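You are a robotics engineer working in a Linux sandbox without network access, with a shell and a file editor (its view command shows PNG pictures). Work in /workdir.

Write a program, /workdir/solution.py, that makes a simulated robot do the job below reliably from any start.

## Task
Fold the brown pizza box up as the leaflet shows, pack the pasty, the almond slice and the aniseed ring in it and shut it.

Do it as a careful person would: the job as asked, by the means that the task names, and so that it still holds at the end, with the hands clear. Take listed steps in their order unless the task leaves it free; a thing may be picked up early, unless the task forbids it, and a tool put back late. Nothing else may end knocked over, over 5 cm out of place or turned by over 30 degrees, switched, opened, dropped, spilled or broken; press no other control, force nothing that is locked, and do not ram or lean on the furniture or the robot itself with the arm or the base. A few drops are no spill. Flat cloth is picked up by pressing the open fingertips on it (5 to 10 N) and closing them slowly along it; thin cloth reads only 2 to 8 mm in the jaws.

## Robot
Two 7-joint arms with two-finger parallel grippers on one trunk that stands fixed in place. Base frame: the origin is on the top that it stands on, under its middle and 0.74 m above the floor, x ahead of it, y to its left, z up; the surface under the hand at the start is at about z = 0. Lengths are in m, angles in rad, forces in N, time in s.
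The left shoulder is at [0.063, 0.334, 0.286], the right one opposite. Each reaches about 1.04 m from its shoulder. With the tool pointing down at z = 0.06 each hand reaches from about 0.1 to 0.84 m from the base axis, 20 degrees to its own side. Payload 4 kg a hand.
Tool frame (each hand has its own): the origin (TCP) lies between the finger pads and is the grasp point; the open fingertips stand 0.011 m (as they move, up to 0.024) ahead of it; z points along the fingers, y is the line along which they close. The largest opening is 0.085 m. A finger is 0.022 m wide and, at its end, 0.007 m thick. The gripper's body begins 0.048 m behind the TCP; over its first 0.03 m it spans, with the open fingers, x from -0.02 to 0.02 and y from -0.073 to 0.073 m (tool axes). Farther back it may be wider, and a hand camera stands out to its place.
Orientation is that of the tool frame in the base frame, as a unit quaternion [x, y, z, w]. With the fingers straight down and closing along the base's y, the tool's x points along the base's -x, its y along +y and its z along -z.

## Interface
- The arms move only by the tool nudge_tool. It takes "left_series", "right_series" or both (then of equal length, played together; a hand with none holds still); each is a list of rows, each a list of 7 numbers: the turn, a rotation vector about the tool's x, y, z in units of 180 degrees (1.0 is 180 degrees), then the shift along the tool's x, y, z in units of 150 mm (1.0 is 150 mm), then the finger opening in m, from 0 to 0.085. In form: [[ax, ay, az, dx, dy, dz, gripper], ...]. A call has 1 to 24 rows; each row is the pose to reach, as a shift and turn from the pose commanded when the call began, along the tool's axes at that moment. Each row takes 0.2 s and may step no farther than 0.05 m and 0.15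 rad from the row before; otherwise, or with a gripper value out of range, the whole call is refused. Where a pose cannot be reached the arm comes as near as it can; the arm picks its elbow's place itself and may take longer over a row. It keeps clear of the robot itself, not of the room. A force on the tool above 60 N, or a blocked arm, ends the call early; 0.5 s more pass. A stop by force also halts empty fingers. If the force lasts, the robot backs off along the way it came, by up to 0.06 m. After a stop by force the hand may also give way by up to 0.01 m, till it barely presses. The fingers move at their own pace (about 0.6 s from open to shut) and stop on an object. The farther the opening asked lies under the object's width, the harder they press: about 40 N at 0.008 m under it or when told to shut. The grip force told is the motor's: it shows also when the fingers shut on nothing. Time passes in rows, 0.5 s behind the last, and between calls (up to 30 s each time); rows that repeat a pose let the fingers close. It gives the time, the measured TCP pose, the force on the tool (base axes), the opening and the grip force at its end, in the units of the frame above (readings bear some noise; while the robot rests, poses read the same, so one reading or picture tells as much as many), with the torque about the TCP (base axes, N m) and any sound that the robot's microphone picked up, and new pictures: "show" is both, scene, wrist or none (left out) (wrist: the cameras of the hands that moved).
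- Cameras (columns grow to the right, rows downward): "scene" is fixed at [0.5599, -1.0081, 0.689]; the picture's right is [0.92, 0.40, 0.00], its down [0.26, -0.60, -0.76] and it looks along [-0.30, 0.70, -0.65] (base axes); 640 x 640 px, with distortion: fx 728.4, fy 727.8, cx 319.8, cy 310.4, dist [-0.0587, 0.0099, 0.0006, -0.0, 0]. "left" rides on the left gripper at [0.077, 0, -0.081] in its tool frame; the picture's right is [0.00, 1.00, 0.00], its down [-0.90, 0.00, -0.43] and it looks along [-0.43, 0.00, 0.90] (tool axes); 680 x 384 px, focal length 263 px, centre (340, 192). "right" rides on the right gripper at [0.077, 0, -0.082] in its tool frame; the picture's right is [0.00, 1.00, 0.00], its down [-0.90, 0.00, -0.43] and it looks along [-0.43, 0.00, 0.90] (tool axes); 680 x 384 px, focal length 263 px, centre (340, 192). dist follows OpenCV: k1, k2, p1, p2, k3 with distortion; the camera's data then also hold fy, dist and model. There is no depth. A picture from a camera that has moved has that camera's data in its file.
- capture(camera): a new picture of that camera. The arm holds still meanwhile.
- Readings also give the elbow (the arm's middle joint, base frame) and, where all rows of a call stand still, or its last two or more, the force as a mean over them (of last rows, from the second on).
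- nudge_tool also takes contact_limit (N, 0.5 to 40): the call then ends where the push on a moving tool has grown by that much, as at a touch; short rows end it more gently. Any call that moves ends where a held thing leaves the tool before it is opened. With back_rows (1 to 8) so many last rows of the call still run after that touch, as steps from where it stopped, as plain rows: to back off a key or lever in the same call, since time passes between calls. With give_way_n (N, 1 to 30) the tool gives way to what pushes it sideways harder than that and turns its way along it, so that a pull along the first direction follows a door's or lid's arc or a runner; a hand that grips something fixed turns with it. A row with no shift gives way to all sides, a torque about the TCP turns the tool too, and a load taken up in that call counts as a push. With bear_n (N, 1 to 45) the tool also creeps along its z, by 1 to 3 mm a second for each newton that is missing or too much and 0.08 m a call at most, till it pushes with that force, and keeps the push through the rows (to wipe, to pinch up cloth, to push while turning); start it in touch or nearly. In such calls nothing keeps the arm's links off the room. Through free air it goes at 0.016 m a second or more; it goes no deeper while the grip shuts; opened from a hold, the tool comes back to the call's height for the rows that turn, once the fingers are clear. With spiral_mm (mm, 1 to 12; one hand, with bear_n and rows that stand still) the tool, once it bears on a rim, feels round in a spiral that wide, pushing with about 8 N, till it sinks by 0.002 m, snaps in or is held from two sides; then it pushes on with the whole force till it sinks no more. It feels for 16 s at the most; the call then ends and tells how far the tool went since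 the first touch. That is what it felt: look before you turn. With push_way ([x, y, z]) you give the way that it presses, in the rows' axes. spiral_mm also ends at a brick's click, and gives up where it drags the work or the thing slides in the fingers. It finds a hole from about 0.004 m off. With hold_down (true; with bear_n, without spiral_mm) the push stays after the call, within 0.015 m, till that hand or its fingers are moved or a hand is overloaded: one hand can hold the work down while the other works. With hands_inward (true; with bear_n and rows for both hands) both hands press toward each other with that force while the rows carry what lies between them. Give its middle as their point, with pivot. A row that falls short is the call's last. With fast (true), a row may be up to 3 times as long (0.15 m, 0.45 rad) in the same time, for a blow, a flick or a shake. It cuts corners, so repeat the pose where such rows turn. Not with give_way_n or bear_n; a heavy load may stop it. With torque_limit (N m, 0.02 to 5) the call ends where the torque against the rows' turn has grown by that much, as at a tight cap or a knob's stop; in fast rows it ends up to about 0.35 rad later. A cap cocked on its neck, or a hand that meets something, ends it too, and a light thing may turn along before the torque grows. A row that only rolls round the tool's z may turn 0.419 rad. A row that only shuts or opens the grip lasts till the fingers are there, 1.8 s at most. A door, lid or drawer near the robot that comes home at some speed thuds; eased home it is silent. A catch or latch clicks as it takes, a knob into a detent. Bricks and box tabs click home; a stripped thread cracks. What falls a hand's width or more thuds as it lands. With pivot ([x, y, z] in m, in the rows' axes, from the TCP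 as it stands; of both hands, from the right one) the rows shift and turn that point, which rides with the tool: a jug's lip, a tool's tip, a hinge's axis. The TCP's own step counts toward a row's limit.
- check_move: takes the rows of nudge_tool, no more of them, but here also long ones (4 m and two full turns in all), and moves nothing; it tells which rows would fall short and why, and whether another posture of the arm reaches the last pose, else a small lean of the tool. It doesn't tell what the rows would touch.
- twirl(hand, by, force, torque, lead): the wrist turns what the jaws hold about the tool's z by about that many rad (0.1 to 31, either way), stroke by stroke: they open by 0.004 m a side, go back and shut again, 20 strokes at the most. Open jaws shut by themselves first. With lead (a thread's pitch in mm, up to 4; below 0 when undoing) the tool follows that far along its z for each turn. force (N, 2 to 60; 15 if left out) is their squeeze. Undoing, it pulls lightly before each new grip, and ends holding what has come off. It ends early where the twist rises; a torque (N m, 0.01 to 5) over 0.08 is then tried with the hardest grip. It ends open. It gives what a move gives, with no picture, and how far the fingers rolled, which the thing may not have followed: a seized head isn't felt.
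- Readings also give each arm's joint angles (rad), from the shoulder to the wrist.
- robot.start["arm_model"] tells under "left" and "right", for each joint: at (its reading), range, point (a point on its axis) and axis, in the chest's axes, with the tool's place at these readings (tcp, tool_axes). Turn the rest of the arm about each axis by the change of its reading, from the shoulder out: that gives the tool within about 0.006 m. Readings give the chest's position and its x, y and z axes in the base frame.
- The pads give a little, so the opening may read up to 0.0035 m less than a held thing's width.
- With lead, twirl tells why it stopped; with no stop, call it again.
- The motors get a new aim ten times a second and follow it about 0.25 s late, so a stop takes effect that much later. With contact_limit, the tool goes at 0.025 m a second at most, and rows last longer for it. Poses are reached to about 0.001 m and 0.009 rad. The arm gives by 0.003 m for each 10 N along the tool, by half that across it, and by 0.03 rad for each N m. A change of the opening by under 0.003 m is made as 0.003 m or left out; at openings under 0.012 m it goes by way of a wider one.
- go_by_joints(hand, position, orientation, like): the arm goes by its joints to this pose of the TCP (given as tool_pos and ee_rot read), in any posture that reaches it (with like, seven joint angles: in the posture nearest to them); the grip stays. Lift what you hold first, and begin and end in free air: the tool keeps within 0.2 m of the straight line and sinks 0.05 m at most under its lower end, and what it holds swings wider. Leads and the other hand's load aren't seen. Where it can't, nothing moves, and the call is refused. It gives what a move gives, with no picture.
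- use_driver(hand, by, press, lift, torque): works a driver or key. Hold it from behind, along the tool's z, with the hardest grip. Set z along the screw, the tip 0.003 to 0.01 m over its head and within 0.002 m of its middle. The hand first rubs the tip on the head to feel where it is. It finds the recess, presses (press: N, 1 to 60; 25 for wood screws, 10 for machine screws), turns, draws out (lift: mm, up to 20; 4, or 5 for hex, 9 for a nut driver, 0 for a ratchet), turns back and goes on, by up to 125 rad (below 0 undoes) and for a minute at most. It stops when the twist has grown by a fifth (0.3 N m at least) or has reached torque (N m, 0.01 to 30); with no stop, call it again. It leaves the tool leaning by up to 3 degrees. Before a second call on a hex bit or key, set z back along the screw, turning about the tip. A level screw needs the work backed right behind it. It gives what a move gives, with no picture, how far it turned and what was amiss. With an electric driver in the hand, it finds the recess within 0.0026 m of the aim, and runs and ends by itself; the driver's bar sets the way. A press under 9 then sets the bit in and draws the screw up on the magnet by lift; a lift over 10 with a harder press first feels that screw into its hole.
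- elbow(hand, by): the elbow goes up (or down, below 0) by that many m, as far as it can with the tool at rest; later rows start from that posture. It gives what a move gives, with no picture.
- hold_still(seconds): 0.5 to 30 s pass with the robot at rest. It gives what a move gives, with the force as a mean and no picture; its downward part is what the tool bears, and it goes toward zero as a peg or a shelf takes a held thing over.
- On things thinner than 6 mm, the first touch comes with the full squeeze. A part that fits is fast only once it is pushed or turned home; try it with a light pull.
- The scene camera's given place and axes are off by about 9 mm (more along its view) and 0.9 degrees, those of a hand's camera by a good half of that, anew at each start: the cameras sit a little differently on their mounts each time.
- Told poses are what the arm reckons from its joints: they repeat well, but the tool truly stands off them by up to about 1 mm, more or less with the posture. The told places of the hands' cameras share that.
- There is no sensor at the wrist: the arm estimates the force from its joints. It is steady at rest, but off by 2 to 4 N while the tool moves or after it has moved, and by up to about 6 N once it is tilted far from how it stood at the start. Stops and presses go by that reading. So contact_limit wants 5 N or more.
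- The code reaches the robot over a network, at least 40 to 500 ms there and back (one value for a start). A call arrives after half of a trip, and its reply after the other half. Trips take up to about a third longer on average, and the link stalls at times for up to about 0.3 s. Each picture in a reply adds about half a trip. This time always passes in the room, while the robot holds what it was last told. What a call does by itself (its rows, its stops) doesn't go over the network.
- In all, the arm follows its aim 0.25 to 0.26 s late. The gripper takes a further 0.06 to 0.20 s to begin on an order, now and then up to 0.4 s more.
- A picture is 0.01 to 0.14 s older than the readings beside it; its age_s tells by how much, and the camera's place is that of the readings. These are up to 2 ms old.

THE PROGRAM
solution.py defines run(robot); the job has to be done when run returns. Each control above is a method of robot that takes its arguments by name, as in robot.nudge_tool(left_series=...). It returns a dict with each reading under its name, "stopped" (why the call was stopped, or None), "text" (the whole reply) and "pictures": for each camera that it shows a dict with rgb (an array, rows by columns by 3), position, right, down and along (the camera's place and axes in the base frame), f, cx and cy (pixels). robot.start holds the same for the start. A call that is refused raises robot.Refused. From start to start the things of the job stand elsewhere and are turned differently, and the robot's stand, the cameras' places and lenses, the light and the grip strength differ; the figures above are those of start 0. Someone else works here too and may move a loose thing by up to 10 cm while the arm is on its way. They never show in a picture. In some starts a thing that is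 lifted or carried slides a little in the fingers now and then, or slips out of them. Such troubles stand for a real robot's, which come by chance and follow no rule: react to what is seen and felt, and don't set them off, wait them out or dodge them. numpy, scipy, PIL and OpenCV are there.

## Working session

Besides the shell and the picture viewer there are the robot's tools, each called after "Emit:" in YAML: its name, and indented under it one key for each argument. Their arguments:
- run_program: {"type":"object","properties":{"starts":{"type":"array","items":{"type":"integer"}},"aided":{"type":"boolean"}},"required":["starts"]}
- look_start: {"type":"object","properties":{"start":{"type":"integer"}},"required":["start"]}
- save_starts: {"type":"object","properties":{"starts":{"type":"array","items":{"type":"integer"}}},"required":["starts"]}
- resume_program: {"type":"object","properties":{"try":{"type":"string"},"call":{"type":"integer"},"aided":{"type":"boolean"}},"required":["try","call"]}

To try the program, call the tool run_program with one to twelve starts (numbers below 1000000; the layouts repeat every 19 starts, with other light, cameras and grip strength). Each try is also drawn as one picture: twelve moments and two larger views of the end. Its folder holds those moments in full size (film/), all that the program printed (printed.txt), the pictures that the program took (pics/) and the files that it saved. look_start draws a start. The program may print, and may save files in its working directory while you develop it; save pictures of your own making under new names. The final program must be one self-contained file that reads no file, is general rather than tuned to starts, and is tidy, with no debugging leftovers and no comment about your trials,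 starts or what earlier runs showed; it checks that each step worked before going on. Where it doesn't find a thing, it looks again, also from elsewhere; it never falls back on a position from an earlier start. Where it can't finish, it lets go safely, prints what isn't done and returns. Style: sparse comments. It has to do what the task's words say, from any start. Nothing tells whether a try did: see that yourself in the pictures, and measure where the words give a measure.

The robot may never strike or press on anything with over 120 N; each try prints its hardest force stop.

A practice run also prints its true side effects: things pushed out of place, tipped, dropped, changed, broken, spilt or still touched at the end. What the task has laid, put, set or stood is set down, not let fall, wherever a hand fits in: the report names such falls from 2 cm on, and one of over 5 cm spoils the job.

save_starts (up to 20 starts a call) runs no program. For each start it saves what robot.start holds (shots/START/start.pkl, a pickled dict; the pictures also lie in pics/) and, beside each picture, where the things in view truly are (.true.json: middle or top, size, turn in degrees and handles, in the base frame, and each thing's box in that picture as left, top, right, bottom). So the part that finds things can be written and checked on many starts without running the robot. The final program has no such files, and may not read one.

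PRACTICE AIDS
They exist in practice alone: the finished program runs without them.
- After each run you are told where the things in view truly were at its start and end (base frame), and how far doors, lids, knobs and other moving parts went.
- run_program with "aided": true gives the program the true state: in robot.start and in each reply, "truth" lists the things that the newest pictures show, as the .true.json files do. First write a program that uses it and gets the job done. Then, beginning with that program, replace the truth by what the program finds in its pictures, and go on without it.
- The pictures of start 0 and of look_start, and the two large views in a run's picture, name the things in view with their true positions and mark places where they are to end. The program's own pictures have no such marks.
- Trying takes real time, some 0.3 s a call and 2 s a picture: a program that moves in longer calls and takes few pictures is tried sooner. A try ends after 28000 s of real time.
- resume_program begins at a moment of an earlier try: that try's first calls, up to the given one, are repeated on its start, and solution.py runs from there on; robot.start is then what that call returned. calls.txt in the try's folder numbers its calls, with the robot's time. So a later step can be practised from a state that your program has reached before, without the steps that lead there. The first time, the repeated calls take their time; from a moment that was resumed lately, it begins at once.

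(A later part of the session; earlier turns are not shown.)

```bash
cd /workdir; cat src/10_base.py src/20_arm.py src/30_box.py
```

```text
"""Folds the pizza box, packs the three pastries into it and shuts it.

Lengths are in mm, angles in degrees (joints in rad), forces in N; poses are 4 x 4 matrices.
The box's frame lies on the table under the middle of its floor, with y toward the lid.
"""
import contextlib
import itertools
import re
from collections import Counter, namedtuple
from functools import cache, partial

import cv2
import numpy as np
from scipy import ndimage, optimize, sparse, spatial, special
from scipy.spatial.transform import Rotation

X, Y, Z = np.eye(3)


class Failed(Exception):
    """A step could not be carried out."""


# ---------------------------------------------------------------- geometry

def cos(angle):
    return np.cos(np.radians(angle))


def sin(angle):
    return np.sin(np.radians(angle))


def ray(angle):
    return np.array([cos(angle), sin(angle)])


def norm(vectors):
    return np.linalg.norm(vectors, axis=-1)


def wrap(angle, half=180):
    return (angle + half) % (2 * half) - half


def turn(axis, angle):
    cross = np.cross(np.eye(3), axis)
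    angle = np.asarray(angle)[..., None, None]
    return np.eye(3) + sin(angle) * cross + (1 - cos(angle)) * (cross @ cross)


def pose_of(position, axes):
    pose = np.zeros(np.broadcast_shapes(np.shape(position)[:-1], axes.shape[:-2]) + (4, 4))
    pose[..., :3, :3], pose[..., :3, 3], pose[..., 3, 3] = axes, position, 1
    return pose


def on_table(place):
    """The pose of a place (x, y, yaw)."""
    place = np.asarray(place, float)
    return pose_of(place * [1, 1, 0], turn(Z, place[..., 2]))


def seen_from(origin, place):
    """A place in the frame of another."""
    return (place - origin) @ turn(Z, origin[2])


def carried(pose, points):
    return points @ np.swapaxes(pose[..., :3, :3], -1, -2) + pose[..., None, :3, 3]


def shifted(pose, by):
    return pose_of(pose[..., :3, 3] + by, pose[..., :3, :3])


def down(camera_side, tilt=0, toward=0):
    """Tool axes with the fingers down, the wrist tilted toward a heading."""
    upright = turn(Z, camera_side) @ np.diag([1.0, -1.0, -1.0])
    return turn([-sin(toward), cos(toward), 0], tilt) @ upright


def tip_length(gap):
    """How far the fingertips stand ahead of the TCP."""
    return np.sqrt(57.5 ** 2 - (gap / 2 - 5.5) ** 2) - 33


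# ---------------------------------------------------------------- arms

UPPER_ARM, FOREARM, HAND = 420.8, 314.3, 309.5
CAMERA = np.array([77, 0, -81.5])
JOINT_SIGNS = {'left': (-1, 1, 1, 1, 1, 1, 1), 'right': (1, 1, -1, 1, -1, 1, -1)}
JOINT_GIVE = np.array([0.8, 1, 1.2, 0.8, 2, 2.8, 2]) / 1000  # rad for each N m
LONGEST_LEAD = 31  # an arm that lags its aim by much more counts as blocked


class Arm:
    """One arm's kinematics and what it was last told."""

    def __init__(self, name, start):
        points = (np.array(start['arm_model'][name]['point']) + start['chest position']) * 1000
        self.name = name
        self.shoulder = np.array([*points[0, :2], points[1, 2]])
        self.signs = np.array(JOINT_SIGNS[name])
        self.read(start)
        self.aim, self.gap = self.pose, min(self.opening, 85)
        heading = np.degrees(np.arctan2(*(self.pose[:2, 3] - self.shoulder[:2])[::-1]))
        self.rests = self.posture(np.array([
            pose_of((*self.shoulder[:2] + out * ray(heading + aside), height), down(heading + aside))
            for aside in (0, 20, -20, 40, -40, 65, -65, 90, -90) for out, height in ((330, 370), (240, 480))]))[0]

    def read(self, reply):
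        axes = Rotation.from_quat(reply[self.name + '_ee_rot']).as_matrix()
        self.pose = pose_of(np.array(reply[self.name + '_tool_pos']) * 1000, axes)
        self.joints = self.signs * reply[self.name + '_joint angles']
        self.force = np.array(reply[self.name + '_ft_force'])
        self.opening = reply[self.name + '_finger_gap'] * 1000
        self.squeeze = reply[self.name + '_finger_force']

    def links(self, joints):
        """Elbow, wrist, tool pose and joint axes."""
        frames, frame = [], np.eye(3)
        for i in range(7):
            frame = frame @ turn((Z, Y)[i % 2], np.degrees(joints[..., i]))
            frames.append(frame)
        elbow = self.shoulder + UPPER_ARM * frames[1][..., 2]
        wrist = elbow + FOREARM * frames[3][..., 2]
        tool = pose_of(wrist + HAND * frame[..., 2], frame * [-1, -1, 1])
        return elbow, wrist, tool, [f[..., 2 - i % 2] for i, f in enumerate(frames)]

    def posture(self, pose, like=None):
        """Elbow-up joints for a pose, and the room that they leave."""
        wrist = pose[..., :3, 3] - HAND * pose[..., :3, 2] - self.shoulder
        span = norm(wrist)
        heading = np.arctan2(wrist[..., 1], wrist[..., 0])
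        bend = np.arccos(np.clip((span ** 2 - UPPER_ARM ** 2 - FOREARM ** 2)
                                 / (2 * UPPER_ARM * FOREARM), -1, 1))
        lift = (np.arctan2(norm(wrist[..., :2]), wrist[..., 2])
                - np.arctan2(FOREARM * np.sin(bend), UPPER_ARM + FOREARM * np.cos(bend)))
        forearm = turn(Z, np.degrees(heading)) @ turn(Y, np.degrees(lift + bend))
        rest = np.swapaxes(forearm, -1, -2) @ (pose[..., :3, :3] * [-1, -1, 1])
        swing = wrap(np.arctan2(rest[..., 1, 2], rest[..., 0, 2]), np.pi / 2)
        twist = np.arctan2(rest[..., 1, 0] - rest[..., 0, 1], rest[..., 0, 0] + rest[..., 1, 1])
        if like is None:
            flip = abs(wrap(twist - swing, np.pi)) > np.pi - abs(swing)
            swing = wrap(swing + np.pi * flip, np.pi)
            roll = wrap(twist - swing, np.pi)
        else:
            swing = like[..., 4] + wrap(swing - like[..., 4], np.pi / 2)
            roll = like[..., 6] + wrap(twist - swing - like[..., 6], np.pi)
        nod = np.arctan2(rest[..., 0, 2] * np.cos(swing) + rest[..., 1, 2] * np.sin(swing),
                         rest[..., 2, 2])
        joints = np.stack([heading, lift, 0 * lift, bend, swing, nod, roll], -1)
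        return joints, np.minimum(joint_room(joints), 150 * (1.7 - np.sign(self.shoulder[1]) * heading))

    def jacobian(self, joints):
        """The tool's pose and its motion by joint, in m and rad."""
        elbow, wrist, tool, axes = self.links(joints)
        levers = (tool[:3, 3] - [self.shoulder, self.shoulder, elbow, elbow, wrist, wrist, wrist]) / 1000
        return tool, np.hstack([np.cross(axes, levers), axes]).T

    def follow(self, joints, poses):
        """The joints that the arm takes on its way through some poses."""
        passed = []
        for pose in poses:
            for _ in range(30):
                tool, jacobian = self.jacobian(joints)
                miss = np.r_[(pose - tool)[:3, 3] / 1000,
                             Rotation.from_matrix(pose[:3, :3] @ tool[:3, :3].T).as_rotvec()]
                change = jacobian.T @ np.linalg.solve(jacobian @ jacobian.T + 1e-4 * np.eye(6), miss)
                joints = joints + change / max(1, norm(change) / 0.1)
                if norm(change) < 0.03:
                    break
            passed.append(joints)
        return np.array(passed)

    def loaded(self, pose, force, at):
        """The pose to ask for so that the springy arm stands at pose and pushes at a point."""
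        jacobian, along = self.jacobian(self.joints)[1], pose[:3, 2]
        wrench = np.r_[force, np.cross(at - pose[:3, 3], force) / 1000]
        give = jacobian @ (JOINT_GIVE * (jacobian.T @ wrench))
        flange = 0.004 * (wrench[3:] + np.cross(0.14 * along, force))
        shift = 1000 * give[:3] + 0.28 * along * (along @ force) + np.cross(flange, 140 * along)
        part = LONGEST_LEAD / max(LONGEST_LEAD, norm(shift))
        twist = Rotation.from_rotvec(part * (give[3:] + 0.0116 * wrench[3:] + flange))
        return pose_of(pose[:3, 3] + part * shift, twist.as_matrix() @ pose[:3, :3])

    def balls(self, joints, gap):
        """Centres and radii of balls that cover the arm and its hand."""
        elbow, wrist, tool, _ = self.links(joints)
        centres, radii = hand_balls(tool, gap)
        limbs = ([elbow + (wrist - elbow) * part for part in (0, 0.2, 0.4, 0.6, 0.8)]
                 + [elbow + (self.shoulder - elbow) * part for part in (0.15, 0.3, 0.45, 0.6)])
        return (np.concatenate([centres, np.stack(limbs, -2)], -2),
                np.r_[radii, 68, [59] * 8])


def joint_room(joints):
    """Roughly how many mm the tool can go before a joint reaches its end."""
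    ends = np.array([2.95, 2.1, 2.95, 2.52, 2.95, 1.97, 2.95])
    room = ((ends - abs(joints)) * [150, 300, 150, 310, 150, 200, 150]).min(-1)
    return np.minimum(room, 90 * (joints[..., 3] * abs(joints[..., 3]) - 0.07))


def hand_balls(tool, gap):
    balls = [(0, 0, 68, 20), (0, 0, 104, 40), (-36, 0, 101, 25), (81, 0, 98, 22),
             (0, 0, 150, 42), (0, 0, 200, 40), (0, 0, 255, 44), (0, 0, HAND, 56)]
    for s in (-1, 1):
        balls += [(0, s * gap / 2, 12 - tip_length(gap), 12), (0, s * gap / 2, 8, 13),
                  (0, s * (16 + 0.45 * gap), 30, 15), (0, s * (32 + 0.25 * gap), 47, 16),
                  (0, s * (42 + 0.12 * gap), 68, 21), (50, s * 22, 150, 30)]
    balls = np.array(balls)
    return carried(tool, balls[:, :3] * [1, 1, -1]), balls[:, 3]


Solid = namedtuple('Solid', 'pose half radius', defaults=[0])
ROBOT_BODY = [
    *(Solid(pose_of((60, y, 150), np.eye(3)), (0, 0, 150), 54) for y in (-330, 330)),
    *(Solid(pose_of((60, y, 286), np.eye(3)), (0, 0, 0), 70) for y in (-330, 330)),
    Solid(pose_of((0, 0, 25), np.eye(3)), (0, 0, 25), 49),
    Solid(pose_of((-25, 0, 80), np.eye(3)), (92, 30, 22)),
    Solid(pose_of((-90, 0, 430), turn(Y, -14.5)), (0, 0, 360), 20)]


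def clearance(centres, radii, solids):
    """The least distance between balls and rounded boxes."""
    least = np.full(centres.shape[:-2], np.inf)
    for solid in solids:
        outside = abs((centres - solid.pose[:3, 3]) @ solid.pose[:3, :3]) - solid.half
        distance = norm(np.maximum(outside, 0)) + np.minimum(outside.max(-1), 0)
        least = np.minimum(least, (distance - solid.radius - radii).min(-1))
    return least


def apart(balls, others):
    distance = norm(balls[0][..., :, None, :] - others[0][..., None, :, :])
    return (distance - balls[1][:, None] - others[1]).min((-1, -2))


# ---------------------------------------------------------------- the things

CARD = 2.8
HALF_WIDTH, HALF_DEPTH, WALL, RIM, LID, FLAP = 86.5, 91.5, 38.2, 6.8, 173.0, 29.0
Panel = namedtuple('Panel', 'parent hinge outward outline')


def cut_panels():
    """The flat blank: each panel's parent, a point of its crease, its way out and its outline."""
    def mirrored(*half):
        return np.array([*half, *((-x, y) for x, y in half[::-1])], float)

    panels = {
        'floor': Panel(None, None, None, mirrored((86.5, -91.5), (86.5, 91.5))),
        'front wall': Panel('floor', -91.5 * Y, -Y, mirrored((86.5, -129.7), (86.5, -91.5))),
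        'rim': Panel('front wall', -129.7 * Y, -Y, mirrored((83, -136.5), (83, -129.7))),
        'inner wall': Panel('rim', -136.5 * Y, -Y, mirrored((81, -171.5), (83, -136.5))),
        'back wall': Panel('floor', 91.5 * Y, Y, mirrored((86.5, 91.5), (86.5, 129.7))),
        'lid': Panel('back wall', 129.7 * Y, Y, mirrored((82, 129.7), (82, 302.7))),
        'flap': Panel('lid', 302.7 * Y, Y, mirrored((77, 302.7), (65, 331.5)))}
    for s, side in ((1, 'right'), (-1, 'left')):
        def outline(*points):
            return (np.array(points, float) * [s, 1])[::s]

        panels[side + ' side'] = Panel('floor', s * 86.5 * X, s * X, outline(
            (86.5, -88.2), (123.5, -88.2), (123.5, 88.2), (86.5, 88.2)))
        panels[side + ' front ear'] = Panel(side + ' side', -88.2 * Y, -Y, outline(
            (89, -136), (112, -136), (122, -118), (122, -88.2), (89, -88.2)))
        panels[side + ' back ear'] = Panel(side + ' side', 88.2 * Y, Y, outline(
            (89, 88.2), (122, 88.2), (122, 113), (112, 133), (89, 133)))
        panels[side + ' wing'] = Panel('lid', s * 82 * X, s * X, outline(
            (82, 134.5), (94, 141), (103, 152), (111, 168), (111, 284), (82, 296)))
        panels[side + ' tab'] = Panel('inner wall', -171.5 * Y, -Y, outline(
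            (32, -174.3), (63, -174.3), (64.5, -171.5), (30.5, -171.5)))
    return panels


PANELS = cut_panels()


def panel_poses(folds):
    poses = {'floor': np.eye(4)}
    for name, panel in list(PANELS.items())[1:]:
        axes = turn(np.cross(panel.outward, Z), folds.get(name, 0))
        hinge = panel.hinge + CARD / 2 * Z
        poses[name] = poses[panel.parent] @ pose_of(hinge - axes @ hinge, axes)
    return poses


def prism(outline, height):
    return np.array([(x, y, z) for z in (0, height) for x, y in outline])


def box_corners(folds):
    """The corners of each panel in the box's frame."""
    return {name: carried(pose, prism(PANELS[name].outline, CARD))
            for name, pose in panel_poses(folds).items()}


def box_solids(folds):
    solids = []
    for name, pose in panel_poses(folds).items():
        corners = prism(PANELS[name].outline, CARD)
        low, high = corners.min(0), corners.max(0)
        solids.append(Solid(pose @ pose_of((low + high) / 2, np.eye(3)), (high - low) / 2))
    return solids


def box_edges(folds):
    """Points along the edges of all panels."""
    points = []
    for corners in box_corners(folds).values():
        ring = corners[len(corners) // 2:]
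        for a, b in zip(ring, np.roll(ring, 1, 0)):
            points += list(np.linspace(a, b, int(norm(b - a) / 25) + 1, endpoint=False))
    return np.array(points)


def solid_corners(solid, margin):
    signs = np.array(list(itertools.product((-1, 1), repeat=3)))
    return carried(solid.pose, signs * np.add(solid.half, solid.radius + margin))


def board_solid(place):
    """The board with what lies on it."""
    return Solid(shifted(on_table(place), 17 * Z), (57.5, 130, 17))


def leaflet_solid(place):
    """The leaning leaflet and the space behind it."""
    face = on_table(place) @ pose_of((0, -96, 0), turn(X, -27))
    return Solid(face @ pose_of((0, 100, 148), np.eye(3)), (210, 100, 150))


def rectangle(x, y, z, spacing):
    """Points round a rectangle with these half lengths."""
    ring = np.array([(x, y, z), (-x, y, z), (-x, -y, z), (x, -y, z)], float)
    return np.vstack([np.linspace(a, b, int(norm(b - a) / spacing) + 1, endpoint=False)
                      for a, b in zip(ring, np.roll(ring, 1, 0))])


def pasty_outline(margin):
    arc = ray(np.linspace(10, 170, 15)).T * (42 + margin, 37 + margin) - (0, 18.5)
    return np.c_[np.vstack([arc, np.linspace((-38, -18.5 - margin), (38, -18.5 - margin), 11)]), np.full(26, 7)]


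def slice_outline(margin):
    return rectangle(35 + margin, 19 + margin, 22, 9)


def ring_outline(margin):
    return np.c_[(26 + margin) * ray(np.arange(0, 360, 15)).T, np.full(24, 11)]


class Food(namedtuple('Food', 'name outline colour turns slot')):
    """A pastry, with the turns at which it can be gripped and its own spot in the box."""

    def width(self, angle):
        return np.ptp(self.outline(0)[:, :2] @ ray(angle + 90))


FOODS = [Food('pasty', pasty_outline, 'crust', (0, 180), (0, 42)),
         Food('almond slice', slice_outline, 'icing', (0, 90, 180, 270), (-35, -33)),
         Food('aniseed ring', ring_outline, 'crust', range(0, 360, 45), (39, -29))]
```

```bash
cd /workdir; cat src/40_moves.py src/45_steps.py
```

```text
# ---------------------------------------------------------------- moves, in the box's frame

Way = namedtuple('Way', 'pose gap force at pause check', defaults=[np.zeros(3), np.zeros(3), 0, None])
Move = namedtuple('Move', 'ways merit')
EASY = 24


def touch(at, axes, gap=0, spot=(0, 0), force=(0, 0, 0), pause=0):
    """A waypoint: a spot of the fingertips is at a point and pushes there with a force."""
    at = np.array(at, float)
    pose = pose_of(at - axes @ [*spot, tip_length(gap)], axes)
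    return Way(pose, gap, np.array(force, float), at, pause)


def felt(way):
    """The waypoints that follow are shifted to where this touch truly is."""
    return way._replace(check='touch')


def enforced(way):
    """The waypoints that follow make up for what the hand falls short here."""
    return way._replace(check='place')


def squeezed(way):
    """The fingers shut here for as long as the card gives, and have to press it flat."""
    return way._replace(check='grip', gap=0)


def unhindered(way):
    """The move has failed if anything holds the hand back here."""
    return way._replace(check='free')


def moved(way, frame):
    return way._replace(pose=frame @ way.pose, force=frame[:3, :3] @ way.force,
                        at=carried(frame, way.at[None])[0])


def corner(axes, toward, thickness=7):
    """The spot of the shut fingers that stands out farthest in a direction."""
    return np.sign(np.round(toward @ axes[:, :2], 3)) * [11, thickness]


def pad(axes, side, distance):
    """The lowest spot of a fingertip at a distance from the hand's middle."""
    return corner(axes, -Z)[0], np.sign(side @ axes[:, 1]) * distance


def hold(at, axes, force):
    spot = corner(axes, -Z)
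    return ([touch((*at, z), axes, 0, spot) for z in (75, 9)]
            + [touch((*at, 2.5), axes, 0, spot, part * force) for part in (0, 0.3, 0.65, 1)])


def holds(middle, spread, force):
    return [Move(hold(middle + spread * ray(toward), down(toward + roll, tilt, toward), force), EASY)
            for toward in range(0, 360, 30) for tilt in (20, 38) for roll in (180, 0, 90, -90)]


def edge_finger(name, gap, along, roll, lean):
    """Makes the waypoints of an open finger's pad from its distance to a crease and its height."""
    outward = PANELS[name].outward
    heading = np.degrees(np.arctan2(outward[1], outward[0]))
    hinge = PANELS[name].hinge + along * abs(np.cross(Z, outward))

    def finger(where, force=(0, 0), tilt=5, pause=0):
        axes = down(heading + roll, tilt, heading) @ turn(Y, lean)
        return touch(hinge + where[0] * outward + where[1] * Z, axes, gap, pad(axes, outward, gap / 2),
                     force[0] * outward + force[1] * Z, pause)

    return finger


def lift_edge(finger, width, push, top, clear=65):
    """Lifts a flat panel by pressing on its edge, so that it stays off the table."""
    def lifting(angle, pause=0):
        force = -push * ray(angle) + min(210, 16 * angle) / width * ray(angle + 90)
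        return finger(width * ray(angle) + (0, 0.3), force, pause=pause)

    return [finger((width + 10, clear)), finger((width + 8, 8)), felt(finger((width + 7, 0), (0, -7))),
            finger((width + 6, 0), (0, -1)), finger((width + 1, 0), (0, -1)), finger((width, 0), (-7, -1)),
            *[felt(finger((width, 0), (-push, 0)))] * 2,
            *(lifting(top * part) for part in (0.08, 0.2, 0.35, 0.5, 0.67, 0.83)), lifting(top, 1)]


def crease(name, width, along, roll, lean, top, last_push, pause):
    """Lifts a panel and bends it past upright, since it springs back."""
    finger = edge_finger(name, 60, along, roll, lean)
    clear = 105 if PANELS[name].parent == 'lid' else 65

    def pushing(angle):
        return finger((width * cos(angle) + 1.4 * sin(angle), max(0.5, width * (sin(angle) - 0.25))),
                      (-7.5, 0))

    def bending(angle, push, pause=0):
        return finger((width - 8) * ray(angle) + 1.4 * ray(angle - 90) + (0, 1.4),
                      push * ray(angle + 90), 0, pause)

    return [*lift_edge(finger, width, 15, 50, clear),
            finger((width, 21)), finger((width + 9, 10)), finger((width + 7, 0.5)),
            *map(pushing, (15, 30, 44, 56, 70, 85)),
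            *(bending(angle, 8.5) for angle in range(95, top - 10, 13)),
            bending(top - 6, (8.5 + last_push) / 2), enforced(bending(top, last_push)),
            bending(top, last_push, pause), bending(top - 15, 4), bending(min(110, top - 20), 2),
            finger((20, 28), tilt=0), finger((20, clear), tilt=0)]


def creases(name, width, spots, *bend):
    return [Move(crease(name, width, along, roll, lean, *bend), EASY - 0.7 * abs(lean))
            for lean in (0, 12, -12, 24, -24) for along in spots for roll in (90, -90)]


def tuck_ear(side, end, axes):
    """The shut fingers swing an ear of an upright side inward."""
    fingers = np.array([(x, y, -z) for z in range(0, 36, 5) for x in (-11, 11)
                        for y in np.array([-1, 1]) * min(12, 7 + z / 2)]) @ axes.T
    height = 10 - fingers[:, 2].min()
    fingers = fingers[fingers[:, 2] + height < 36]

    def swung(angle, outside=0, above=0, pause=0):
        along = np.array([-side * sin(angle), end * cos(angle), 0])
        ahead = np.array([-side * cos(angle), -end * sin(angle), 0])
        leading = special.softmax(fingers @ ahead / 2) @ fingers
        at = (side * (HALF_WIDTH + outside), end * 88.2, height + above) + (33 - leading @ along) * along
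        return touch(at - (1.4 + (fingers @ ahead).max()) * ahead, axes, pause=pause)

    return [swung(0, 36, 50), swung(0, 36), *map(swung, range(0, 150, 21)), unhindered(swung(150)),
            swung(150, pause=4.5), swung(110), swung(80), swung(70, 0, 50)]


def ear_tucks(side, end):
    """An ear that is pushed at its top digs in below, so the wrist had better not lead."""
    leans = [(0, 0)] + [(tilt, toward) for tilt in (12, 25) for toward in range(0, 360, 45)]
    return [Move(tuck_ear(side, end, down(roll, tilt, toward)),
                 EASY - 0.25 * tilt - 9 * (tilt * ray(toward) @ (2 * side, end) < 0))
            for tilt, toward in leans for roll in (90, -90, 0, 180)]


def front_point(wall, roll, length):
    """A point on the outside of the inner wall, as distance to the front and height."""
    rim = min(max(roll / 2, roll - 11), np.interp(roll, [150, 180], [97, 90]))
    return ((HALF_DEPTH, 1.4) + WALL * ray(wall) + RIM * ray(wall + rim)
            + length * ray(wall + roll) + 1.4 * ray(wall + roll - 90))


def raise_front(roll, lean):
    """Creases the rim a little, to get a pad behind the edge, and by that pushes the front wall up."""
    finger, width = edge_finger('rim', 45, 0, roll, lean), RIM + 35

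    def pushing(wall, rim, pause=0):
        x, z = WALL * ray(wall) + width * ray(wall + rim)
        return finger((x - WALL, max(0.5, z - 10)), (-4, 0), pause=pause)

    return [*lift_edge(finger, width, 15, 48),
            finger((width, 22)), finger((width + 9, 10)), finger((width + 7, 0.5)),
            *(pushing(*folds) for folds in ((0, 14), (3, 24), (6, 35), (11, 44), (22, 46), (34, 46),
                                            (46, 44), (58, 42), (68, 40, 1))),
            finger((10, 50)), finger((35, 45)), finger((55, 70))]


def roll_front(wall, roll, camera_side, lean):
    """Stands the raised front wall up and rolls the inner wall over the ears, down to its slots."""
    def finger(where, distance, gap, tilt, force=(0, 0), pause=0):
        axes = down(camera_side, tilt, -90) @ turn(Y, lean)
        return touch((0, -where[0], where[1]), axes, gap, pad(axes, Y, distance),
                     (0, -force[0], force[1]), pause)

    def knuckle(where, gap=0, force=(0, 0)):
        return finger(where, gap / 2 + 7, gap, np.interp(roll, [55, 90], [12, -14]), force)

    def pinching(roll):
        where, tilt = front_point(90, roll, 23.5), np.interp(roll, [110, 180], [15, 0])
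        gap = (np.interp(roll, [68, 103], [103, 93]) - where[0]) / cos(tilt)
        return finger(where, gap / 2, gap, tilt, (0, -7 * sin(roll)))

    def astride(height, gap, pause=0):
        return finger((93, height), -gap / 2, gap, 0, pause=pause)

    arc, bent = np.linspace(wall - 25, 90, 7), max(55, roll)
    return [knuckle((178, 75)), knuckle((176, front_point(arc[0], roll, 22)[1])),
            *(knuckle(front_point(angle, roll, 22), 0, 3 * ray(angle + 110)) for angle in arc),
            *(knuckle(front_point(92, bent, 28), gap, 5 * ray(182 + bent)) for gap in range(0, 37, 4)),
            *(pinching(angle) for angle in (68, 80, 90, 100, 110, 125, 140, 150) if angle > bent),
            astride(14, 24, 0.2), astride(11, 28, 0.4), astride(5, 28, 0.4), astride(5, 22),
            squeezed(astride(5, 15, 2)), finger((87, 6), 0, 30, 0, pause=0.6),
            finger((98, 8), 0, 60, 0, pause=0.6), finger((98, 80), 0, 60, 0)]


def press_rim(axes):
    """Pushes the rolled wall down until its tabs click into the floor."""
    spot = corner(axes, -Z) / 2
    return [touch((0, -86.5, z), axes, 0, spot, -push * Z, pause) for z, push, pause in (
        (75, 0, 0), (46, 0, 0), (41, 5, 0.5), (41, 12, 0.3), (41, 20, 0.3), (41, 30, 1),
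        (41, 15, 0), (41, 0, 0), (100, 0, 0))]


def lid_point(wall, lid, length, inward=0):
    """A point of the lid, at a length from its crease and some way toward its inner face."""
    return np.array([0, *((HALF_DEPTH, 1.4) + WALL * ray(wall) + length * ray(wall + lid)
                          + inward * ray(wall + lid + 90))])


def prise_lid(along, roll, lean):
    """Lifts the flat lid by its edge, so that it stays far enough up for the fingers."""
    finger, width = edge_finger('lid', 50, along, roll, lean), LID + FLAP
    return [*lift_edge(finger, width, 10, 42),
            *(finger(width * ray(angle), -push * ray(angle)) for angle, push in ((34, 9), (26, 7), (18, 5))),
            finger((width + 8, 55)), finger((width + 8, 110))]


def raise_lid(wall, lid, end, camera_side, lean, pause):
    """Stands the lid up by its end, then pushes the back wall upright from behind."""
    def tilted(tilt):
        return turn(X, -tilt) @ turn(Y, lean) @ down(camera_side)

    def lifting(wall, lid, push=0, beyond=0, above=0):
        axes = tilted(np.interp(wall + lid, [30, 80], [20, 44]))
        under = np.interp(wall + lid, [20, 55], [22, 38]) * axes[:, 2]
        at = lid_point(wall, lid, end, -1.4) + under + (0, beyond, above)
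        return touch(at, axes, 0, corner(axes, -Y, 12), (0, *-push * ray(wall + lid)))

    def behind(wall, lid, length, push=0, pause=0):
        axes = tilted(44)
        return touch(lid_point(wall, lid, length, -1.4), axes, 0, corner(axes, -Y),
                     (0, *push * ray(wall + 100)), pause)

    return [lifting(wall, lid, 0, 20, 50), lifting(wall, lid, 0, 20), lifting(wall, lid, 2),
            *(lifting(*folds) for folds in np.linspace((wall, lid, 3), (12, 62, 0), 8)[1:]),
            behind(8, 77, end - 42), behind(6, 79, 90), behind(8, 72, 25),
            behind(20, 66, 22, 3), behind(35, 58, 20, 5), behind(50, 52, 20, 5), behind(65, 48, 20, 5),
            behind(78, 46, 20, 5), behind(93, 44, 20, 6, pause),
            behind(70, 40, 20), behind(50, 35, 20), behind(30, 30, 20), behind(10, 35, 50),
            touch((0, 270, 150), tilted(25))]


def lay_back(wall, lid, axes):
    """Presses the raised lid down to the table again."""
    def pressing(part, length=178, above=1.4, pause=0):
        return touch(lid_point(wall * part, lid * part, length, above), axes, 0, corner(axes, Y),
                     pause=pause)

    return [pressing(1, 240, 25), pressing(1, 178, 25), *map(pressing, (1, 0.8, 0.6, 0.4, 0.2)),
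            pressing(0.1, pause=2), pressing(0.3), pressing(0.3, 178, 60)]


def carry_lid(side, wall, lid, wing, camera_side, tilt):
    """One hand's half of bringing the lid forward with its wings pressed in."""
    def on_wing(wall, lid, wing, push=0, outside=0, above=0):
        axes = (turn(X, tilt + np.interp(wall + lid, [95, 122], [0, 30])) @ turn(Y, 16 * side)
                @ down(camera_side))
        at = lid_point(wall, lid, 141, 24 * sin(wing)) + (side * (83.4 + 28 * cos(wing) + outside), 0, above)
        return touch(at, axes, 0, corner(axes, -side * X), -side * push * X)

    return [on_wing(wall, lid, wing, 0, 25, 60), on_wing(wall, lid, wing, 0, 20),
            *(on_wing(wall, lid, *tuck) for tuck in np.linspace((wing, 0), (92, 7), 6)),
            *(on_wing(*folds, 92, 7) for folds in np.linspace((wall, lid), (58, 37), 5)[1:]),
            *(on_wing(*folds, 92, 7) for folds in ((67, 42), (76, 46), (83, 50), (90, 55), (90, 60))),
            on_wing(90, 60, 90, 4), on_wing(90, 60, 85, 0, 3), on_wing(90, 60, 85, 0, 25, 20)]


def press_lid(axes):
    def pressing(lid, push=0, pause=0):
        return touch(lid_point(90, lid, 128, -1.4), axes, 0, corner(axes, -Z), -push * Z, pause)

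    return [touch((0, -5, 165), axes), *map(pressing, (55, 65, 75, 82)), pressing(90, 2),
            pressing(90, 10, 7), pressing(90), pressing(80), touch((0, -30, 150), axes)]


def carry_food(start, via, end, twist, lean, level, width, gap):
    """Down to a pastry, easing any close neighbour aside, and low over the wall; in the base frame."""
    def hand(at, height, gap=width, pause=0):
        return touch((*at[:2], height + 11 * sin(abs(lean))), down(at[2]) @ turn(Y, lean), gap, pause=pause)

    via, end = np.r_[via[:2], start[2] + 0.7 * twist], np.r_[end[:2], start[2] + twist]
    clear = max(gap, width + 12)
    return [hand(start, 75, gap), hand(start, level + 28, gap), hand(start, level + 15, gap),
            hand(start, level + 15, min(85, width + 30), 0.4), hand(start, level + 17, clear, 0.4),
            hand(start, level + 3)._replace(gap=clear),
            *(hand(at, 51) for at in [*np.linspace(start, via, 7), (via + end) / 2, end]),
            hand(end, CARD + 4), hand(end, 75)]


def grip_wall(at, axes):
    spot = corner(axes, -Z)[0], 0
    return [touch((*at, 70), axes, 24, spot), touch((*at, 16), axes, 24, spot)]


# ---------------------------------------------------------------- the leaflet's steps

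# One hand makes one of the moves, the other one of the helps. The box passes through the stages,
# and afterwards the sums of the named folds have to lie in the wanted ranges.
Step = namedtuple('Step', 'name moves helps stages wanted clicks', defaults=[0])
SIDES = {1: 'right', -1: 'left'}
HINGED_LID = ('back wall', 'lid')
WINGS = [('right wing',), ('left wing',)]
FRONT = ('front wall', 'rim', 'inner wall')
SPRINGY = [HINGED_LID, ('flap',), *WINGS, FRONT[:1]]
ROLLED = dict.fromkeys([*FRONT, 'right front ear', 'left front ear', 'right side', 'left side'], 90)


def floor_holds(*force):
    return holds((0, 0), (25, 50), np.array(force, float))


def lid_holds():
    return holds((0, 215), (35, 40), -42 * Z)


def fold_side(side, folds):
    name, ears = SIDES[side] + ' side', {f'{SIDES[side]} {end} ear': -35 for end in ('front', 'back')}
    return Step('fold up the ' + name, creases(name, 36.5, (0, -25, 25, -50, 50), 153, 18, 7),
                floor_holds(7 * side, 0, -35), [folds | {name: 45}, folds | {name: 90} | ears],
                {(name,): (80, 120)})


def fold_ear(side, end, folds):
    name = SIDES[side] + (' back ear' if end > 0 else ' front ear')
    return Step('turn in the ' + name, ear_tucks(side, end), floor_holds(0, 0, -22),
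                [folds | {name: 86}], {(name,): (55, 180)})


def lift_front(folds):
    moves = [Move(raise_front(roll, lean), EASY - 0.7 * abs(lean))
             for lean in (0, 12, -12, 24, -24) for roll in (90, -90)]
    return Step('fold up the front wall', moves, floor_holds(0, -7, -35),
                [folds | dict(zip(FRONT, (38, 12, 9)))], {FRONT[:1]: (22, 95)})


def fold_front(folds):
    roll = np.clip(folds['rim'] + folds['inner wall'] + 10, 30, 90)
    moves = [Move(roll_front(min(folds['front wall'], 50), roll, camera_side, lean), EASY - abs(lean))
             for lean in (0, 10, -10, 18, -18) for camera_side in (0, 180)]
    return Step('roll in the front wall', moves, floor_holds(0, -3, -35),
                [folds | dict(zip(FRONT, (48, 58, 22))), folds | ROLLED], {FRONT[:1]: (78, 110)})


def lock_front(folds):
    moves = [Move(press_rim(down(camera_side) @ turn(Y, lean)), EASY - abs(lean) / 2)
             for lean in (0, 15, -15, 30, -30) for camera_side in (0, 180)]
    return Step('click the tabs home', moves, floor_holds(0, 0, -15), [folds | ROLLED], {}, clicks=2)


def loosen_lid(folds):
    moves = [Move(prise_lid(along, roll, lean), EASY - 0.7 * abs(lean))
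             for lean in (0, 12, -12, 24, -24) for along in (0, 35, -35) for roll in (90, -90)]
    return Step('lift the lid off the table', moves, floor_holds(0, 3, -30),
                [folds | {'lid': 45}, folds | {'back wall': 1, 'lid': 15}], {HINGED_LID: (9, 90)})


def fold_back_wall(folds):
    last = folds.get('flap', 0) > 45
    moves = [Move(raise_lid(folds['back wall'], folds['lid'], LID + (1.4 if last else FLAP),
                            camera_side, lean, 7 if last else 1), EASY - abs(lean) / 4)
             for lean in (0, 25, -25) for camera_side in (0, 180, 90)]
    stages = [folds | dict(zip(HINGED_LID, angles)) for angles in ((0, 30), (0, 60), (90, 45), (38, 35))]
    return Step('fold up the back wall', moves, floor_holds(0, 0, -25), stages,
                {('back wall',): (22, 90), HINGED_LID: (50, 110)})


def lay_lid_back(folds):
    moves = [Move(lay_back(folds['back wall'], folds['lid'], turn(X, -tilt) @ turn(Y, lean) @ down(roll)),
                  EASY) for tilt in (0, 20) for lean in (0, 25, -25) for roll in (0, 180, -90)]
    return Step('lay the lid back', moves, floor_holds(0, 0, -25),
                [folds, folds | {'back wall': 3, 'lid': 13}], {HINGED_LID: (0, 28)})


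def fold_wing(side, folds):
    name = SIDES[side] + ' wing'
    return Step('crease the ' + name, creases(name, 28.5, (265, 228, 190), 100, 9, 0.5), lid_holds(),
                [folds | {name: 53}], {(name,): (30, 110)})


def fold_flap(folds):
    return Step('fold in the flap', creases('flap', FLAP, (0, -35, 35), 160, 9, 6), lid_holds(),
                [folds | {'flap': 45}, folds | {'flap': 94}], {('flap',): (80, 120)})


def lower_lid(folds):
    moves, helps = ([Move(carry_lid(side, folds['back wall'], folds['lid'], folds[name + ' wing'],
                                    camera_side, tilt), EASY - abs(tilt + 15) / 8)
                     for tilt in (-15, 0, -30, 15, -45, 28, -60) for camera_side in (0, 180)]
                    for side, name in SIDES.items())
    stages = [folds | {'back wall': 60, 'lid': 40},
              folds | {'back wall': 82, 'lid': 69, 'right wing': 87, 'left wing': 87}]
    return Step('lead the wings into the box', moves, helps, stages,
                {HINGED_LID: (132, 190)} | dict.fromkeys(WINGS, (70, 120)))


def shut_lid(folds):
    leans = [(0, 0)] + [(tilt, toward) for tilt in (18, 35) for toward in range(0, 181, 45)]
    moves = [Move(press_lid(down(roll, tilt, toward)), EASY - tilt / 10)
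             for tilt, toward in leans for roll in (0, 90, 180, -90)]
    return Step('press the lid shut', moves, [], [folds | {'back wall': 90, 'lid': 91}],
                {HINGED_LID: (176, 190)})


# The steps within a list may be taken in any order.
FOLDING = [[partial(fold_side, side) for side in SIDES],
           [partial(fold_ear, side, end) for end in (1, -1) for side in SIDES],
           [lift_front], [fold_front], [lock_front], [loosen_lid], [fold_back_wall], [lay_lid_back],
           [partial(fold_wing, side) for side in SIDES] + [fold_flap], [fold_back_wall]]
SHUTTING = [[lower_lid], [shut_lid]]
```

```bash
cd /workdir; cat src/50_plan.py
```

```text
# ---------------------------------------------------------------- planning

Part = namedtuple('Part', 'arm ways joints number', defaults=[0])
CHANCE = np.random.default_rng(0)
GRIP_ON_TABLE = 1300  # N mm; a greater twist turns the held box


class Room:
    """The table and what stands on it."""

    def __init__(self, table, board, leaflet):
        self.table, self.board, self.leaflet = table, board, leaflet
        self.edges = spatial.ConvexHull(table).equations
        heading = leaflet[2] + wrap(cv2.minAreaRect(np.float32(table))[2] - leaflet[2], 45)
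        back = max((table @ ray(heading + 90)).max(), leaflet[:2] @ ray(heading + 90) + 96)
        self.wall = Solid(on_table([*(back + 500) * ray(heading + 90), heading]), (3000, 500, 3000))

    @property
    def things(self):
        return [board_solid(self.board), leaflet_solid(self.leaflet), self.wall]

    @property
    def solids(self):
        return self.things + ROBOT_BODY

    def inside(self, points):
        """How far points lie inside the table's edge."""
        return -(points[..., :2] @ self.edges[:, :2].T + self.edges[:, 2]).max(-1)


def key_ways(ways):
    """The few waypoints that span a move."""
    marks = np.array([np.r_[way.at, way.at - HAND * way.pose[:3, 2]] for way in ways])
    keys = [int(marks[:, 2].argmin())]
    while (distance := norm(marks[:, None] - marks[keys]).min(1)).max() > 45:
        keys.append(int(distance.argmax()))
    return [ways[i] for i in keys]


def move_room(arm, move, frames, room):
    """How many mm an arm has to spare in a move, for each pose of the box."""
    spare = np.full(len(frames), move.merit, np.float32)
    for way in key_ways(move.ways):
        fit = np.flatnonzero(spare > 0)
        if not fit.size:
            break
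        joints, left = arm.posture(frames[fit] @ way.pose)
        if way.at[2] < 1:
            left = np.minimum(left, room.inside(carried(frames[fit], way.at[None])[:, 0]) - 8)
        if (near := left > 0).any():
            left[near] = np.minimum(left[near], clearance(*arm.balls(joints[near], way.gap), room.solids))
        spare[fit] = np.minimum(spare[fit], left)
    return spare


def holds_still(ways):
    return ways[-1].force.any()


def hands_apart(step):
    """The room between the hands for each pair of a move and a help."""
    def balls(ways):
        centres, radii = zip(*(hand_balls(way.pose, way.gap) for way in ways))
        return np.array(centres), radii[0]

    if not holds_still(step.helps[0].ways):
        helps = [balls(move.ways) for move in step.helps]
        return np.array([[apart(own, other).min() for other in helps]
                         for own in (balls(move.ways) for move in step.moves)])
    held = balls([move.ways[-1] for move in step.helps])
    pressed = dict.fromkeys(HINGED_LID, 0) if step.helps[0].ways[-1].at[1] > HALF_DEPTH else {}
    raised = [solid for folds in step.stages for solid in box_solids(folds | pressed) if solid.pose[2, 3] > 8]
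    free = 3 * clearance(*held, raised) + 6
    pivots = np.array([move.ways[-1].at for move in step.helps])
    twists = [np.max([abs(np.cross(way.at - pivots, way.force)[:, 2]) for way in move.ways], 0) for move in step.moves]
    return np.array([np.min([free, (GRIP_ON_TABLE - twist) / 20,
                             *(apart(held, hand_balls(way.pose, way.gap)) for way in key_ways(move.ways))], 0)
                     for move, twist in zip(step.moves, twists)])


def step_room(step, arms, frames, room):
    """The room for a step by working arm, move, help and pose of the box."""
    points = np.vstack([box_edges(folds) for folds in step.stages])
    card = np.float32(2 * clearance(carried(frames, points[points[:, 2] > 6]), 0, room.solids) + 4)
    between = np.float32(hands_apart(step) if step.helps else np.full((len(step.moves), 1), EASY))
    spare = np.zeros((2, *between.shape, len(frames)), np.float32)
    for i, arm in enumerate(arms):
        moves = np.minimum([move_room(arm, move, frames, room) for move in step.moves], card)
        fit = moves.max(0) > 0
        for j in np.flatnonzero(between.max(0) > 0):
            helps = move_room(arms[1 - i], step.helps[j], frames[fit], room) if step.helps else EASY
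            spare[i, :, j][:, fit] = np.minimum(np.minimum(moves[:, fit], helps), between[:, j, None])
    return spare


def trace(arm, ways, frame, solids):
    """An arm's part in a step, its balls along the way, and the room that it truly has."""
    poses = [frame @ way.pose for way in ways]
    passed = arm.follow(arm.posture(poses[0])[0], poses)
    centres, radii = zip(*(arm.balls(joints, way.gap) for joints, way in zip(passed, ways)))
    balls = np.array(centres), radii[0]
    return Part(arm, ways, passed), balls, np.minimum(joint_room(passed), clearance(*balls, solids))


def plan_step(step, arms, frame, room, least):
    """The parts of the arms in a step, or None where it leaves too little room."""
    def travel(arm, moves):
        firsts = frame @ np.array([move.ways[0].pose for move in moves] or [np.eye(4)])
        return abs(arm.posture(firsts)[0] - arm.joints).max(1) * bool(moves)

    @cache
    def traced(i, helping, k):
        part, *rest = trace(arms[i], (step.helps if helping else step.moves)[k].ways, frame, room.solids)
        return part._replace(number=k), *rest

    spare = step_room(step, arms, frame[None], room)[..., 0]
    cost = 1.5 * np.array([travel(arms[i], step.moves)[:, None] + travel(arms[1 - i], step.helps) for i in (0, 1)])
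    best, plan = -np.inf, None
    for i, m, h in sorted(np.argwhere(spare >= least).tolist(), key=lambda at: (cost - spare)[tuple(at)]):
        if spare[i, m, h] - cost[i, m, h] <= best:
            break
        parts, balls, left = zip(*[traced(i, False, m)] + [traced(1 - i, True, h) for _ in step.helps[:1]])
        left = min(spare[i, m, h], *map(min, left))
        if step.helps:
            others = balls[1][0][[0, -1], None] if holds_still(parts[1].ways) else balls[1][0]
            left = min(left, apart(balls[0], (others, balls[1][1])).min() + 3)
        if left >= least - 3 and left - cost[i, m, h] > best:
            best, plan = left - cost[i, m, h], parts
    return plan


def slides_from(place, folds, room):
    """A grid of places, the cost of sliding the box to each, and each one's forerunner."""
    grid = grid_around(place, (420, 750, 96), (15, 15, 6))
    places = grid.reshape(-1, 3)
    start, points = len(places) // 2, box_edges(folds)
    spare = room.inside(places) - 90
    for some in np.array_split(np.union1d(np.flatnonzero(spare > 0), start), 20):
        moved = carried(on_table(places[some]), points)
        spare[some] = np.min([spare[some], clearance(moved, 0, room.things),
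                              clearance(moved[:, points[:, 2] > 6], -5, ROBOT_BODY)], axis=0)
    free = spare >= min(3, spare[start])
    toll = 1 + np.maximum(12 - spare, 0) / 2
    number = np.pad(np.where(free, np.arange(len(places)), -1).reshape(grid.shape[:3]), 1, constant_values=-1)
    links = np.hstack([[number.ravel(), np.roll(number, shift, (0, 1, 2)).ravel()]
                       for shift in itertools.product((-1, 0, 1), repeat=3) if shift > (0, 0, 0)])
    a, b = links[:, links.min(0) >= 0]
    lengths = norm((places[a] - places[b]) * [1, 1, 2.5]) * (toll[a] + toll[b]) / 2
    cost, before = sparse.csgraph.dijkstra(sparse.csr_matrix((lengths, (a, b)), (len(places),) * 2),
                                           False, start, True)
    return places, np.where(spare > 5, cost, np.inf), before


def way_to(end, before):
    way = [end]
    while before[way[-1]] >= 0:
        way.append(before[way[-1]])
    return way[::-1]


def plan_hold(places, folds, arms, room):
    """The hold on a wall that takes the box through most of some places, and through how many."""
    walls = [((side * 86, y), 90) for side, name in SIDES.items() for y in (0, 50, -50) if folds[name + ' side'] > 75]
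    walls += [((x, -88), 0) for x in (0, 45, -45) if folds['inner wall'] > 75]
    grips = [Move(grip_wall(at, down(side + flip) @ turn(Y, lean)), EASY - abs(lean) / 5)
             for at, side in walls for flip in (0, 180) for lean in (0, 20, -20, 35, -35)]
    raised = [solid for solid in box_solids(folds) if solid.pose[2, 3] > 45]
    frames, options = on_table(places), []
    for arm, grip in itertools.product(arms, grips):
        if all(clearance(*hand_balls(way.pose, way.gap), raised) > 8 for way in grip.ways):
            spare = np.minimum.accumulate(move_room(arm, grip, frames, room))
            options += [(int((spare > 4).sum()), spare[spare > 4][-1], arm, grip)] if spare[1] > 4 else []
    best = 1, np.inf, None
    for count, spare, arm, grip in sorted(options, key=lambda option: option[:2], reverse=True)[:12]:
        above, grasp = grip.ways
        ways = [moved(above, frames[0]), *(moved(grasp, frame) for frame in frames[:count])]
        part, _, left = trace(arm, ways, np.eye(4), room.solids)
        count = int((np.minimum.accumulate(left) > 2).sum()) - 1
        spare = min(spare, left[:count + 1].min(initial=EASY)) - abs(part.joints[0] - arm.joints).max()
        best = max(best, (count, spare, part), key=lambda option: option[:2])
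    return best[2], best[0]


def plan_slide(merit, suits, place, folds, arms, room):
    """The way to a place of great merit that suits and that the hands can take the box to, or None."""
    def can_slide(way):
        part, count = plan_hold(way, folds, arms, room)
        return part and (count == len(way) or can_slide(way[count - 1:]))

    places, cost, before = slides_from(place, folds, room)
    picks = np.argsort(CHANCE.random(len(cost)) * (60 + cost) ** 1.5)[:min(1500, np.isfinite(cost).sum())]
    worth = merit(places[picks]) - cost[picks] / 80
    for end in picks[np.argsort(-worth)[:min(40, np.isfinite(worth).sum())]]:
        way = places[way_to(end, before)]
        if len(way) > 1 and suits(places[end]) and can_slide(way):
            return way
    return None


def room_ahead(groups, folds, arms, room, least, places):
    """The merit of places, by how many of the next steps have room there and how much."""
    done, tightest = np.zeros(len(places)), np.full(len(places), float(EASY))
    alive = np.arange(len(places))
    for group in groups:
        if not alive.size:
            break
        whole = np.ones(len(alive), bool)
        for make in group:
            step = make(folds)
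            folds = step.stages[-1]
            spare = step_room(step, arms, on_table(places[alive]), room).max((0, 1, 2))
            fit = spare >= least
            done[alive[fit]] += 1
            tightest[alive[fit]] = np.minimum(tightest[alive], spare)[fit]
            whole &= fit
        alive = alive[whole]
    return np.where(done > 0, tightest + 4 * done, -np.inf)


def finger_prints(gap, thickness):
    """Points round the two fingers."""
    return np.vstack([rectangle(11, thickness / 2, 9, 5) + side * (gap + thickness) / 2 * Y for side in (-1, 1)])


def room_beside(points, foods):
    """How far the nearest of some points is from the pastries at their places."""
    least = np.full(points.shape[:-2], np.inf)
    for food, place in foods.items():
        edges = spatial.ConvexHull(carried(on_table(place), food.outline(0))[:, :2]).equations
        least = np.minimum(least, (points[..., :2] @ edges[:, :2].T + edges[:, 2]).max(-1).min(-1))
    return least


def free_slot(food, angle, packed):
    """Where in the box the hand has room to lay a pastry down, as near to its own spot as can be."""
    spots = grid_around((0, 4, 0), (60, 60, 90), (3, 3, 90)).reshape(-1, 3)
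    points = carried(on_table(spots), np.vstack([
        *(food.outline(0) @ turn(Z, angle + flip) for flip in (0, 180)), finger_prints(food.width(angle) + 8, 12)]))
    spare = np.minimum(room_beside(points, packed), 79 - abs(points[..., :2] - (0, 4)).max((1, 2)))
    crosswise = np.where(spots[:, 2], food.width(angle + 90) + 5, food.width(angle))
    return spots[(40 * np.minimum(spare, 3) - norm(spots[:, :2] - food.slot) - crosswise).argmax()]


def grips_on(food, loose):
    """The roomiest turns and openings with which the fingertips fit round a pastry."""
    others = {other: place for other, place in loose.items() if other != food}
    for extra in (28, 20, 14, 10, 7):
        gaps = {angle: food.width(angle) + extra for angle in food.turns}
        if grips := [(angle, gap) for angle, gap in gaps.items() if gap <= 85 and extra / 3 < room_beside(
                carried(on_table(loose[food] + (0, 0, angle)), finger_prints(gap, 7)), others)]:
            return grips
    return []


def plan_carry(food, loose, level, packed, box, arms, solids):
    """An arm's way down to a pastry, low over the box's wall and down to a free spot, or None."""
    def in_box(spot):
        return np.r_[(on_table(box) @ [*spot[:2], 0, 1])[:2], box[2] + spot[2]]

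    moves = []
    for angle, gap in grips_on(food, loose):
        start, end = loose[food] + (0, 0, angle), in_box(free_slot(food, angle, packed))
        vias = [in_box((*via, 0)) for via in ((0, -60), (170, -40), (-170, -40), (0, -190), (240, 60), (-240, 60))]
        twists = [wrap(end[2] - start[2] + flip) for flip in (0, 180)]
        moves += [Move(carry_food(start, via, end, twist, lean, level, food.width(angle), gap),
                       EASY - abs(lean) / 2 - abs(twist) / 60 - norm(np.array([start, end])[:, :2] - via[:2]).sum() / 150)
                  for lean in (0, 12, -12, 24, -24) for via in vias for twist in twists]
    if not moves:
        return None
    spare = []
    for arm in arms:
        joints, left = arm.posture(np.array([[way.pose for way in move.ways] for move in moves]))
        left = np.minimum(left, clearance(*arm.balls(joints, food.width(0)), solids)).min(1)
        spare.append(np.minimum(left, [max(4, move.merit) for move in moves]))
    for i, m in sorted(np.argwhere(np.array(spare) > 2).tolist(), key=lambda at: -spare[at[0]][at[1]]):
        part, _, left = trace(arms[i], moves[m].ways, np.eye(4), solids)
        if left.min() > 2:
            return part
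    return None


def standing(arm, joints, gap):
    return Part(arm, [Way(arm.links(joints)[2], gap)], joints[None])


def plan_rest(arm, parts, solids):
    """Where an arm can wait, out of the way of what the other does."""
    balls = arm.balls(arm.rests, 85)
    spare = np.minimum(3 * clearance(*balls, solids), 50)
    for part in parts:
        for joints in part.joints:
            spare = np.minimum(spare, apart(balls, part.arm.balls(joints, 85)))
    return standing(arm, arm.rests[spare.argmax()], arm.gap)


def plan_route(arm, goal, gap, solids, other):
    """Joint targets that take an arm to a posture through free air, or None."""
    def room_at(joints):
        balls = arm.balls(joints, gap)
        return np.stack([clearance(*balls, solids), apart(balls, other)], -1)

    if room_at(goal)[1] < -4:
        return None
    ends = np.array([arm.joints, goal])
    lifted = np.vstack([arm.posture(shifted(arm.links(ends)[2], rise * Z), ends)[0] for rise in (60, 140, 260)])
    mixed = ends[0] + CHANCE.random((120, 7)) * (ends[1] - ends[0]) + CHANCE.normal(
        [0, -0.25, 0, 0, 0, 0, 0], [0.3, 0.25, 0, 0.35, 0.1, 0.4, 0.1], (120, 7))
    nodes = np.vstack([lifted, arm.rests, mixed])
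    nodes = np.vstack([ends, nodes[np.minimum(joint_room(nodes), room_at(nodes).min(1)) > 15]])
    needed = np.minimum(room_at(nodes) - 2, 15)
    spans = abs(nodes[:, None] - nodes).max(-1) + 0.5
    while len(way := way_to(1, sparse.csgraph.dijkstra(spans, False, 0, True)[1])) > 1:
        for a, b in zip(way, way[1:]):
            if (room_at(np.linspace(nodes[a], nodes[b], int(25 * spans[a, b]))) < needed[[a, b]].min(0)).any():
                spans[a, b] = spans[b, a] = 0
                break
        else:
            return nodes[way[1:]]
    return None
```

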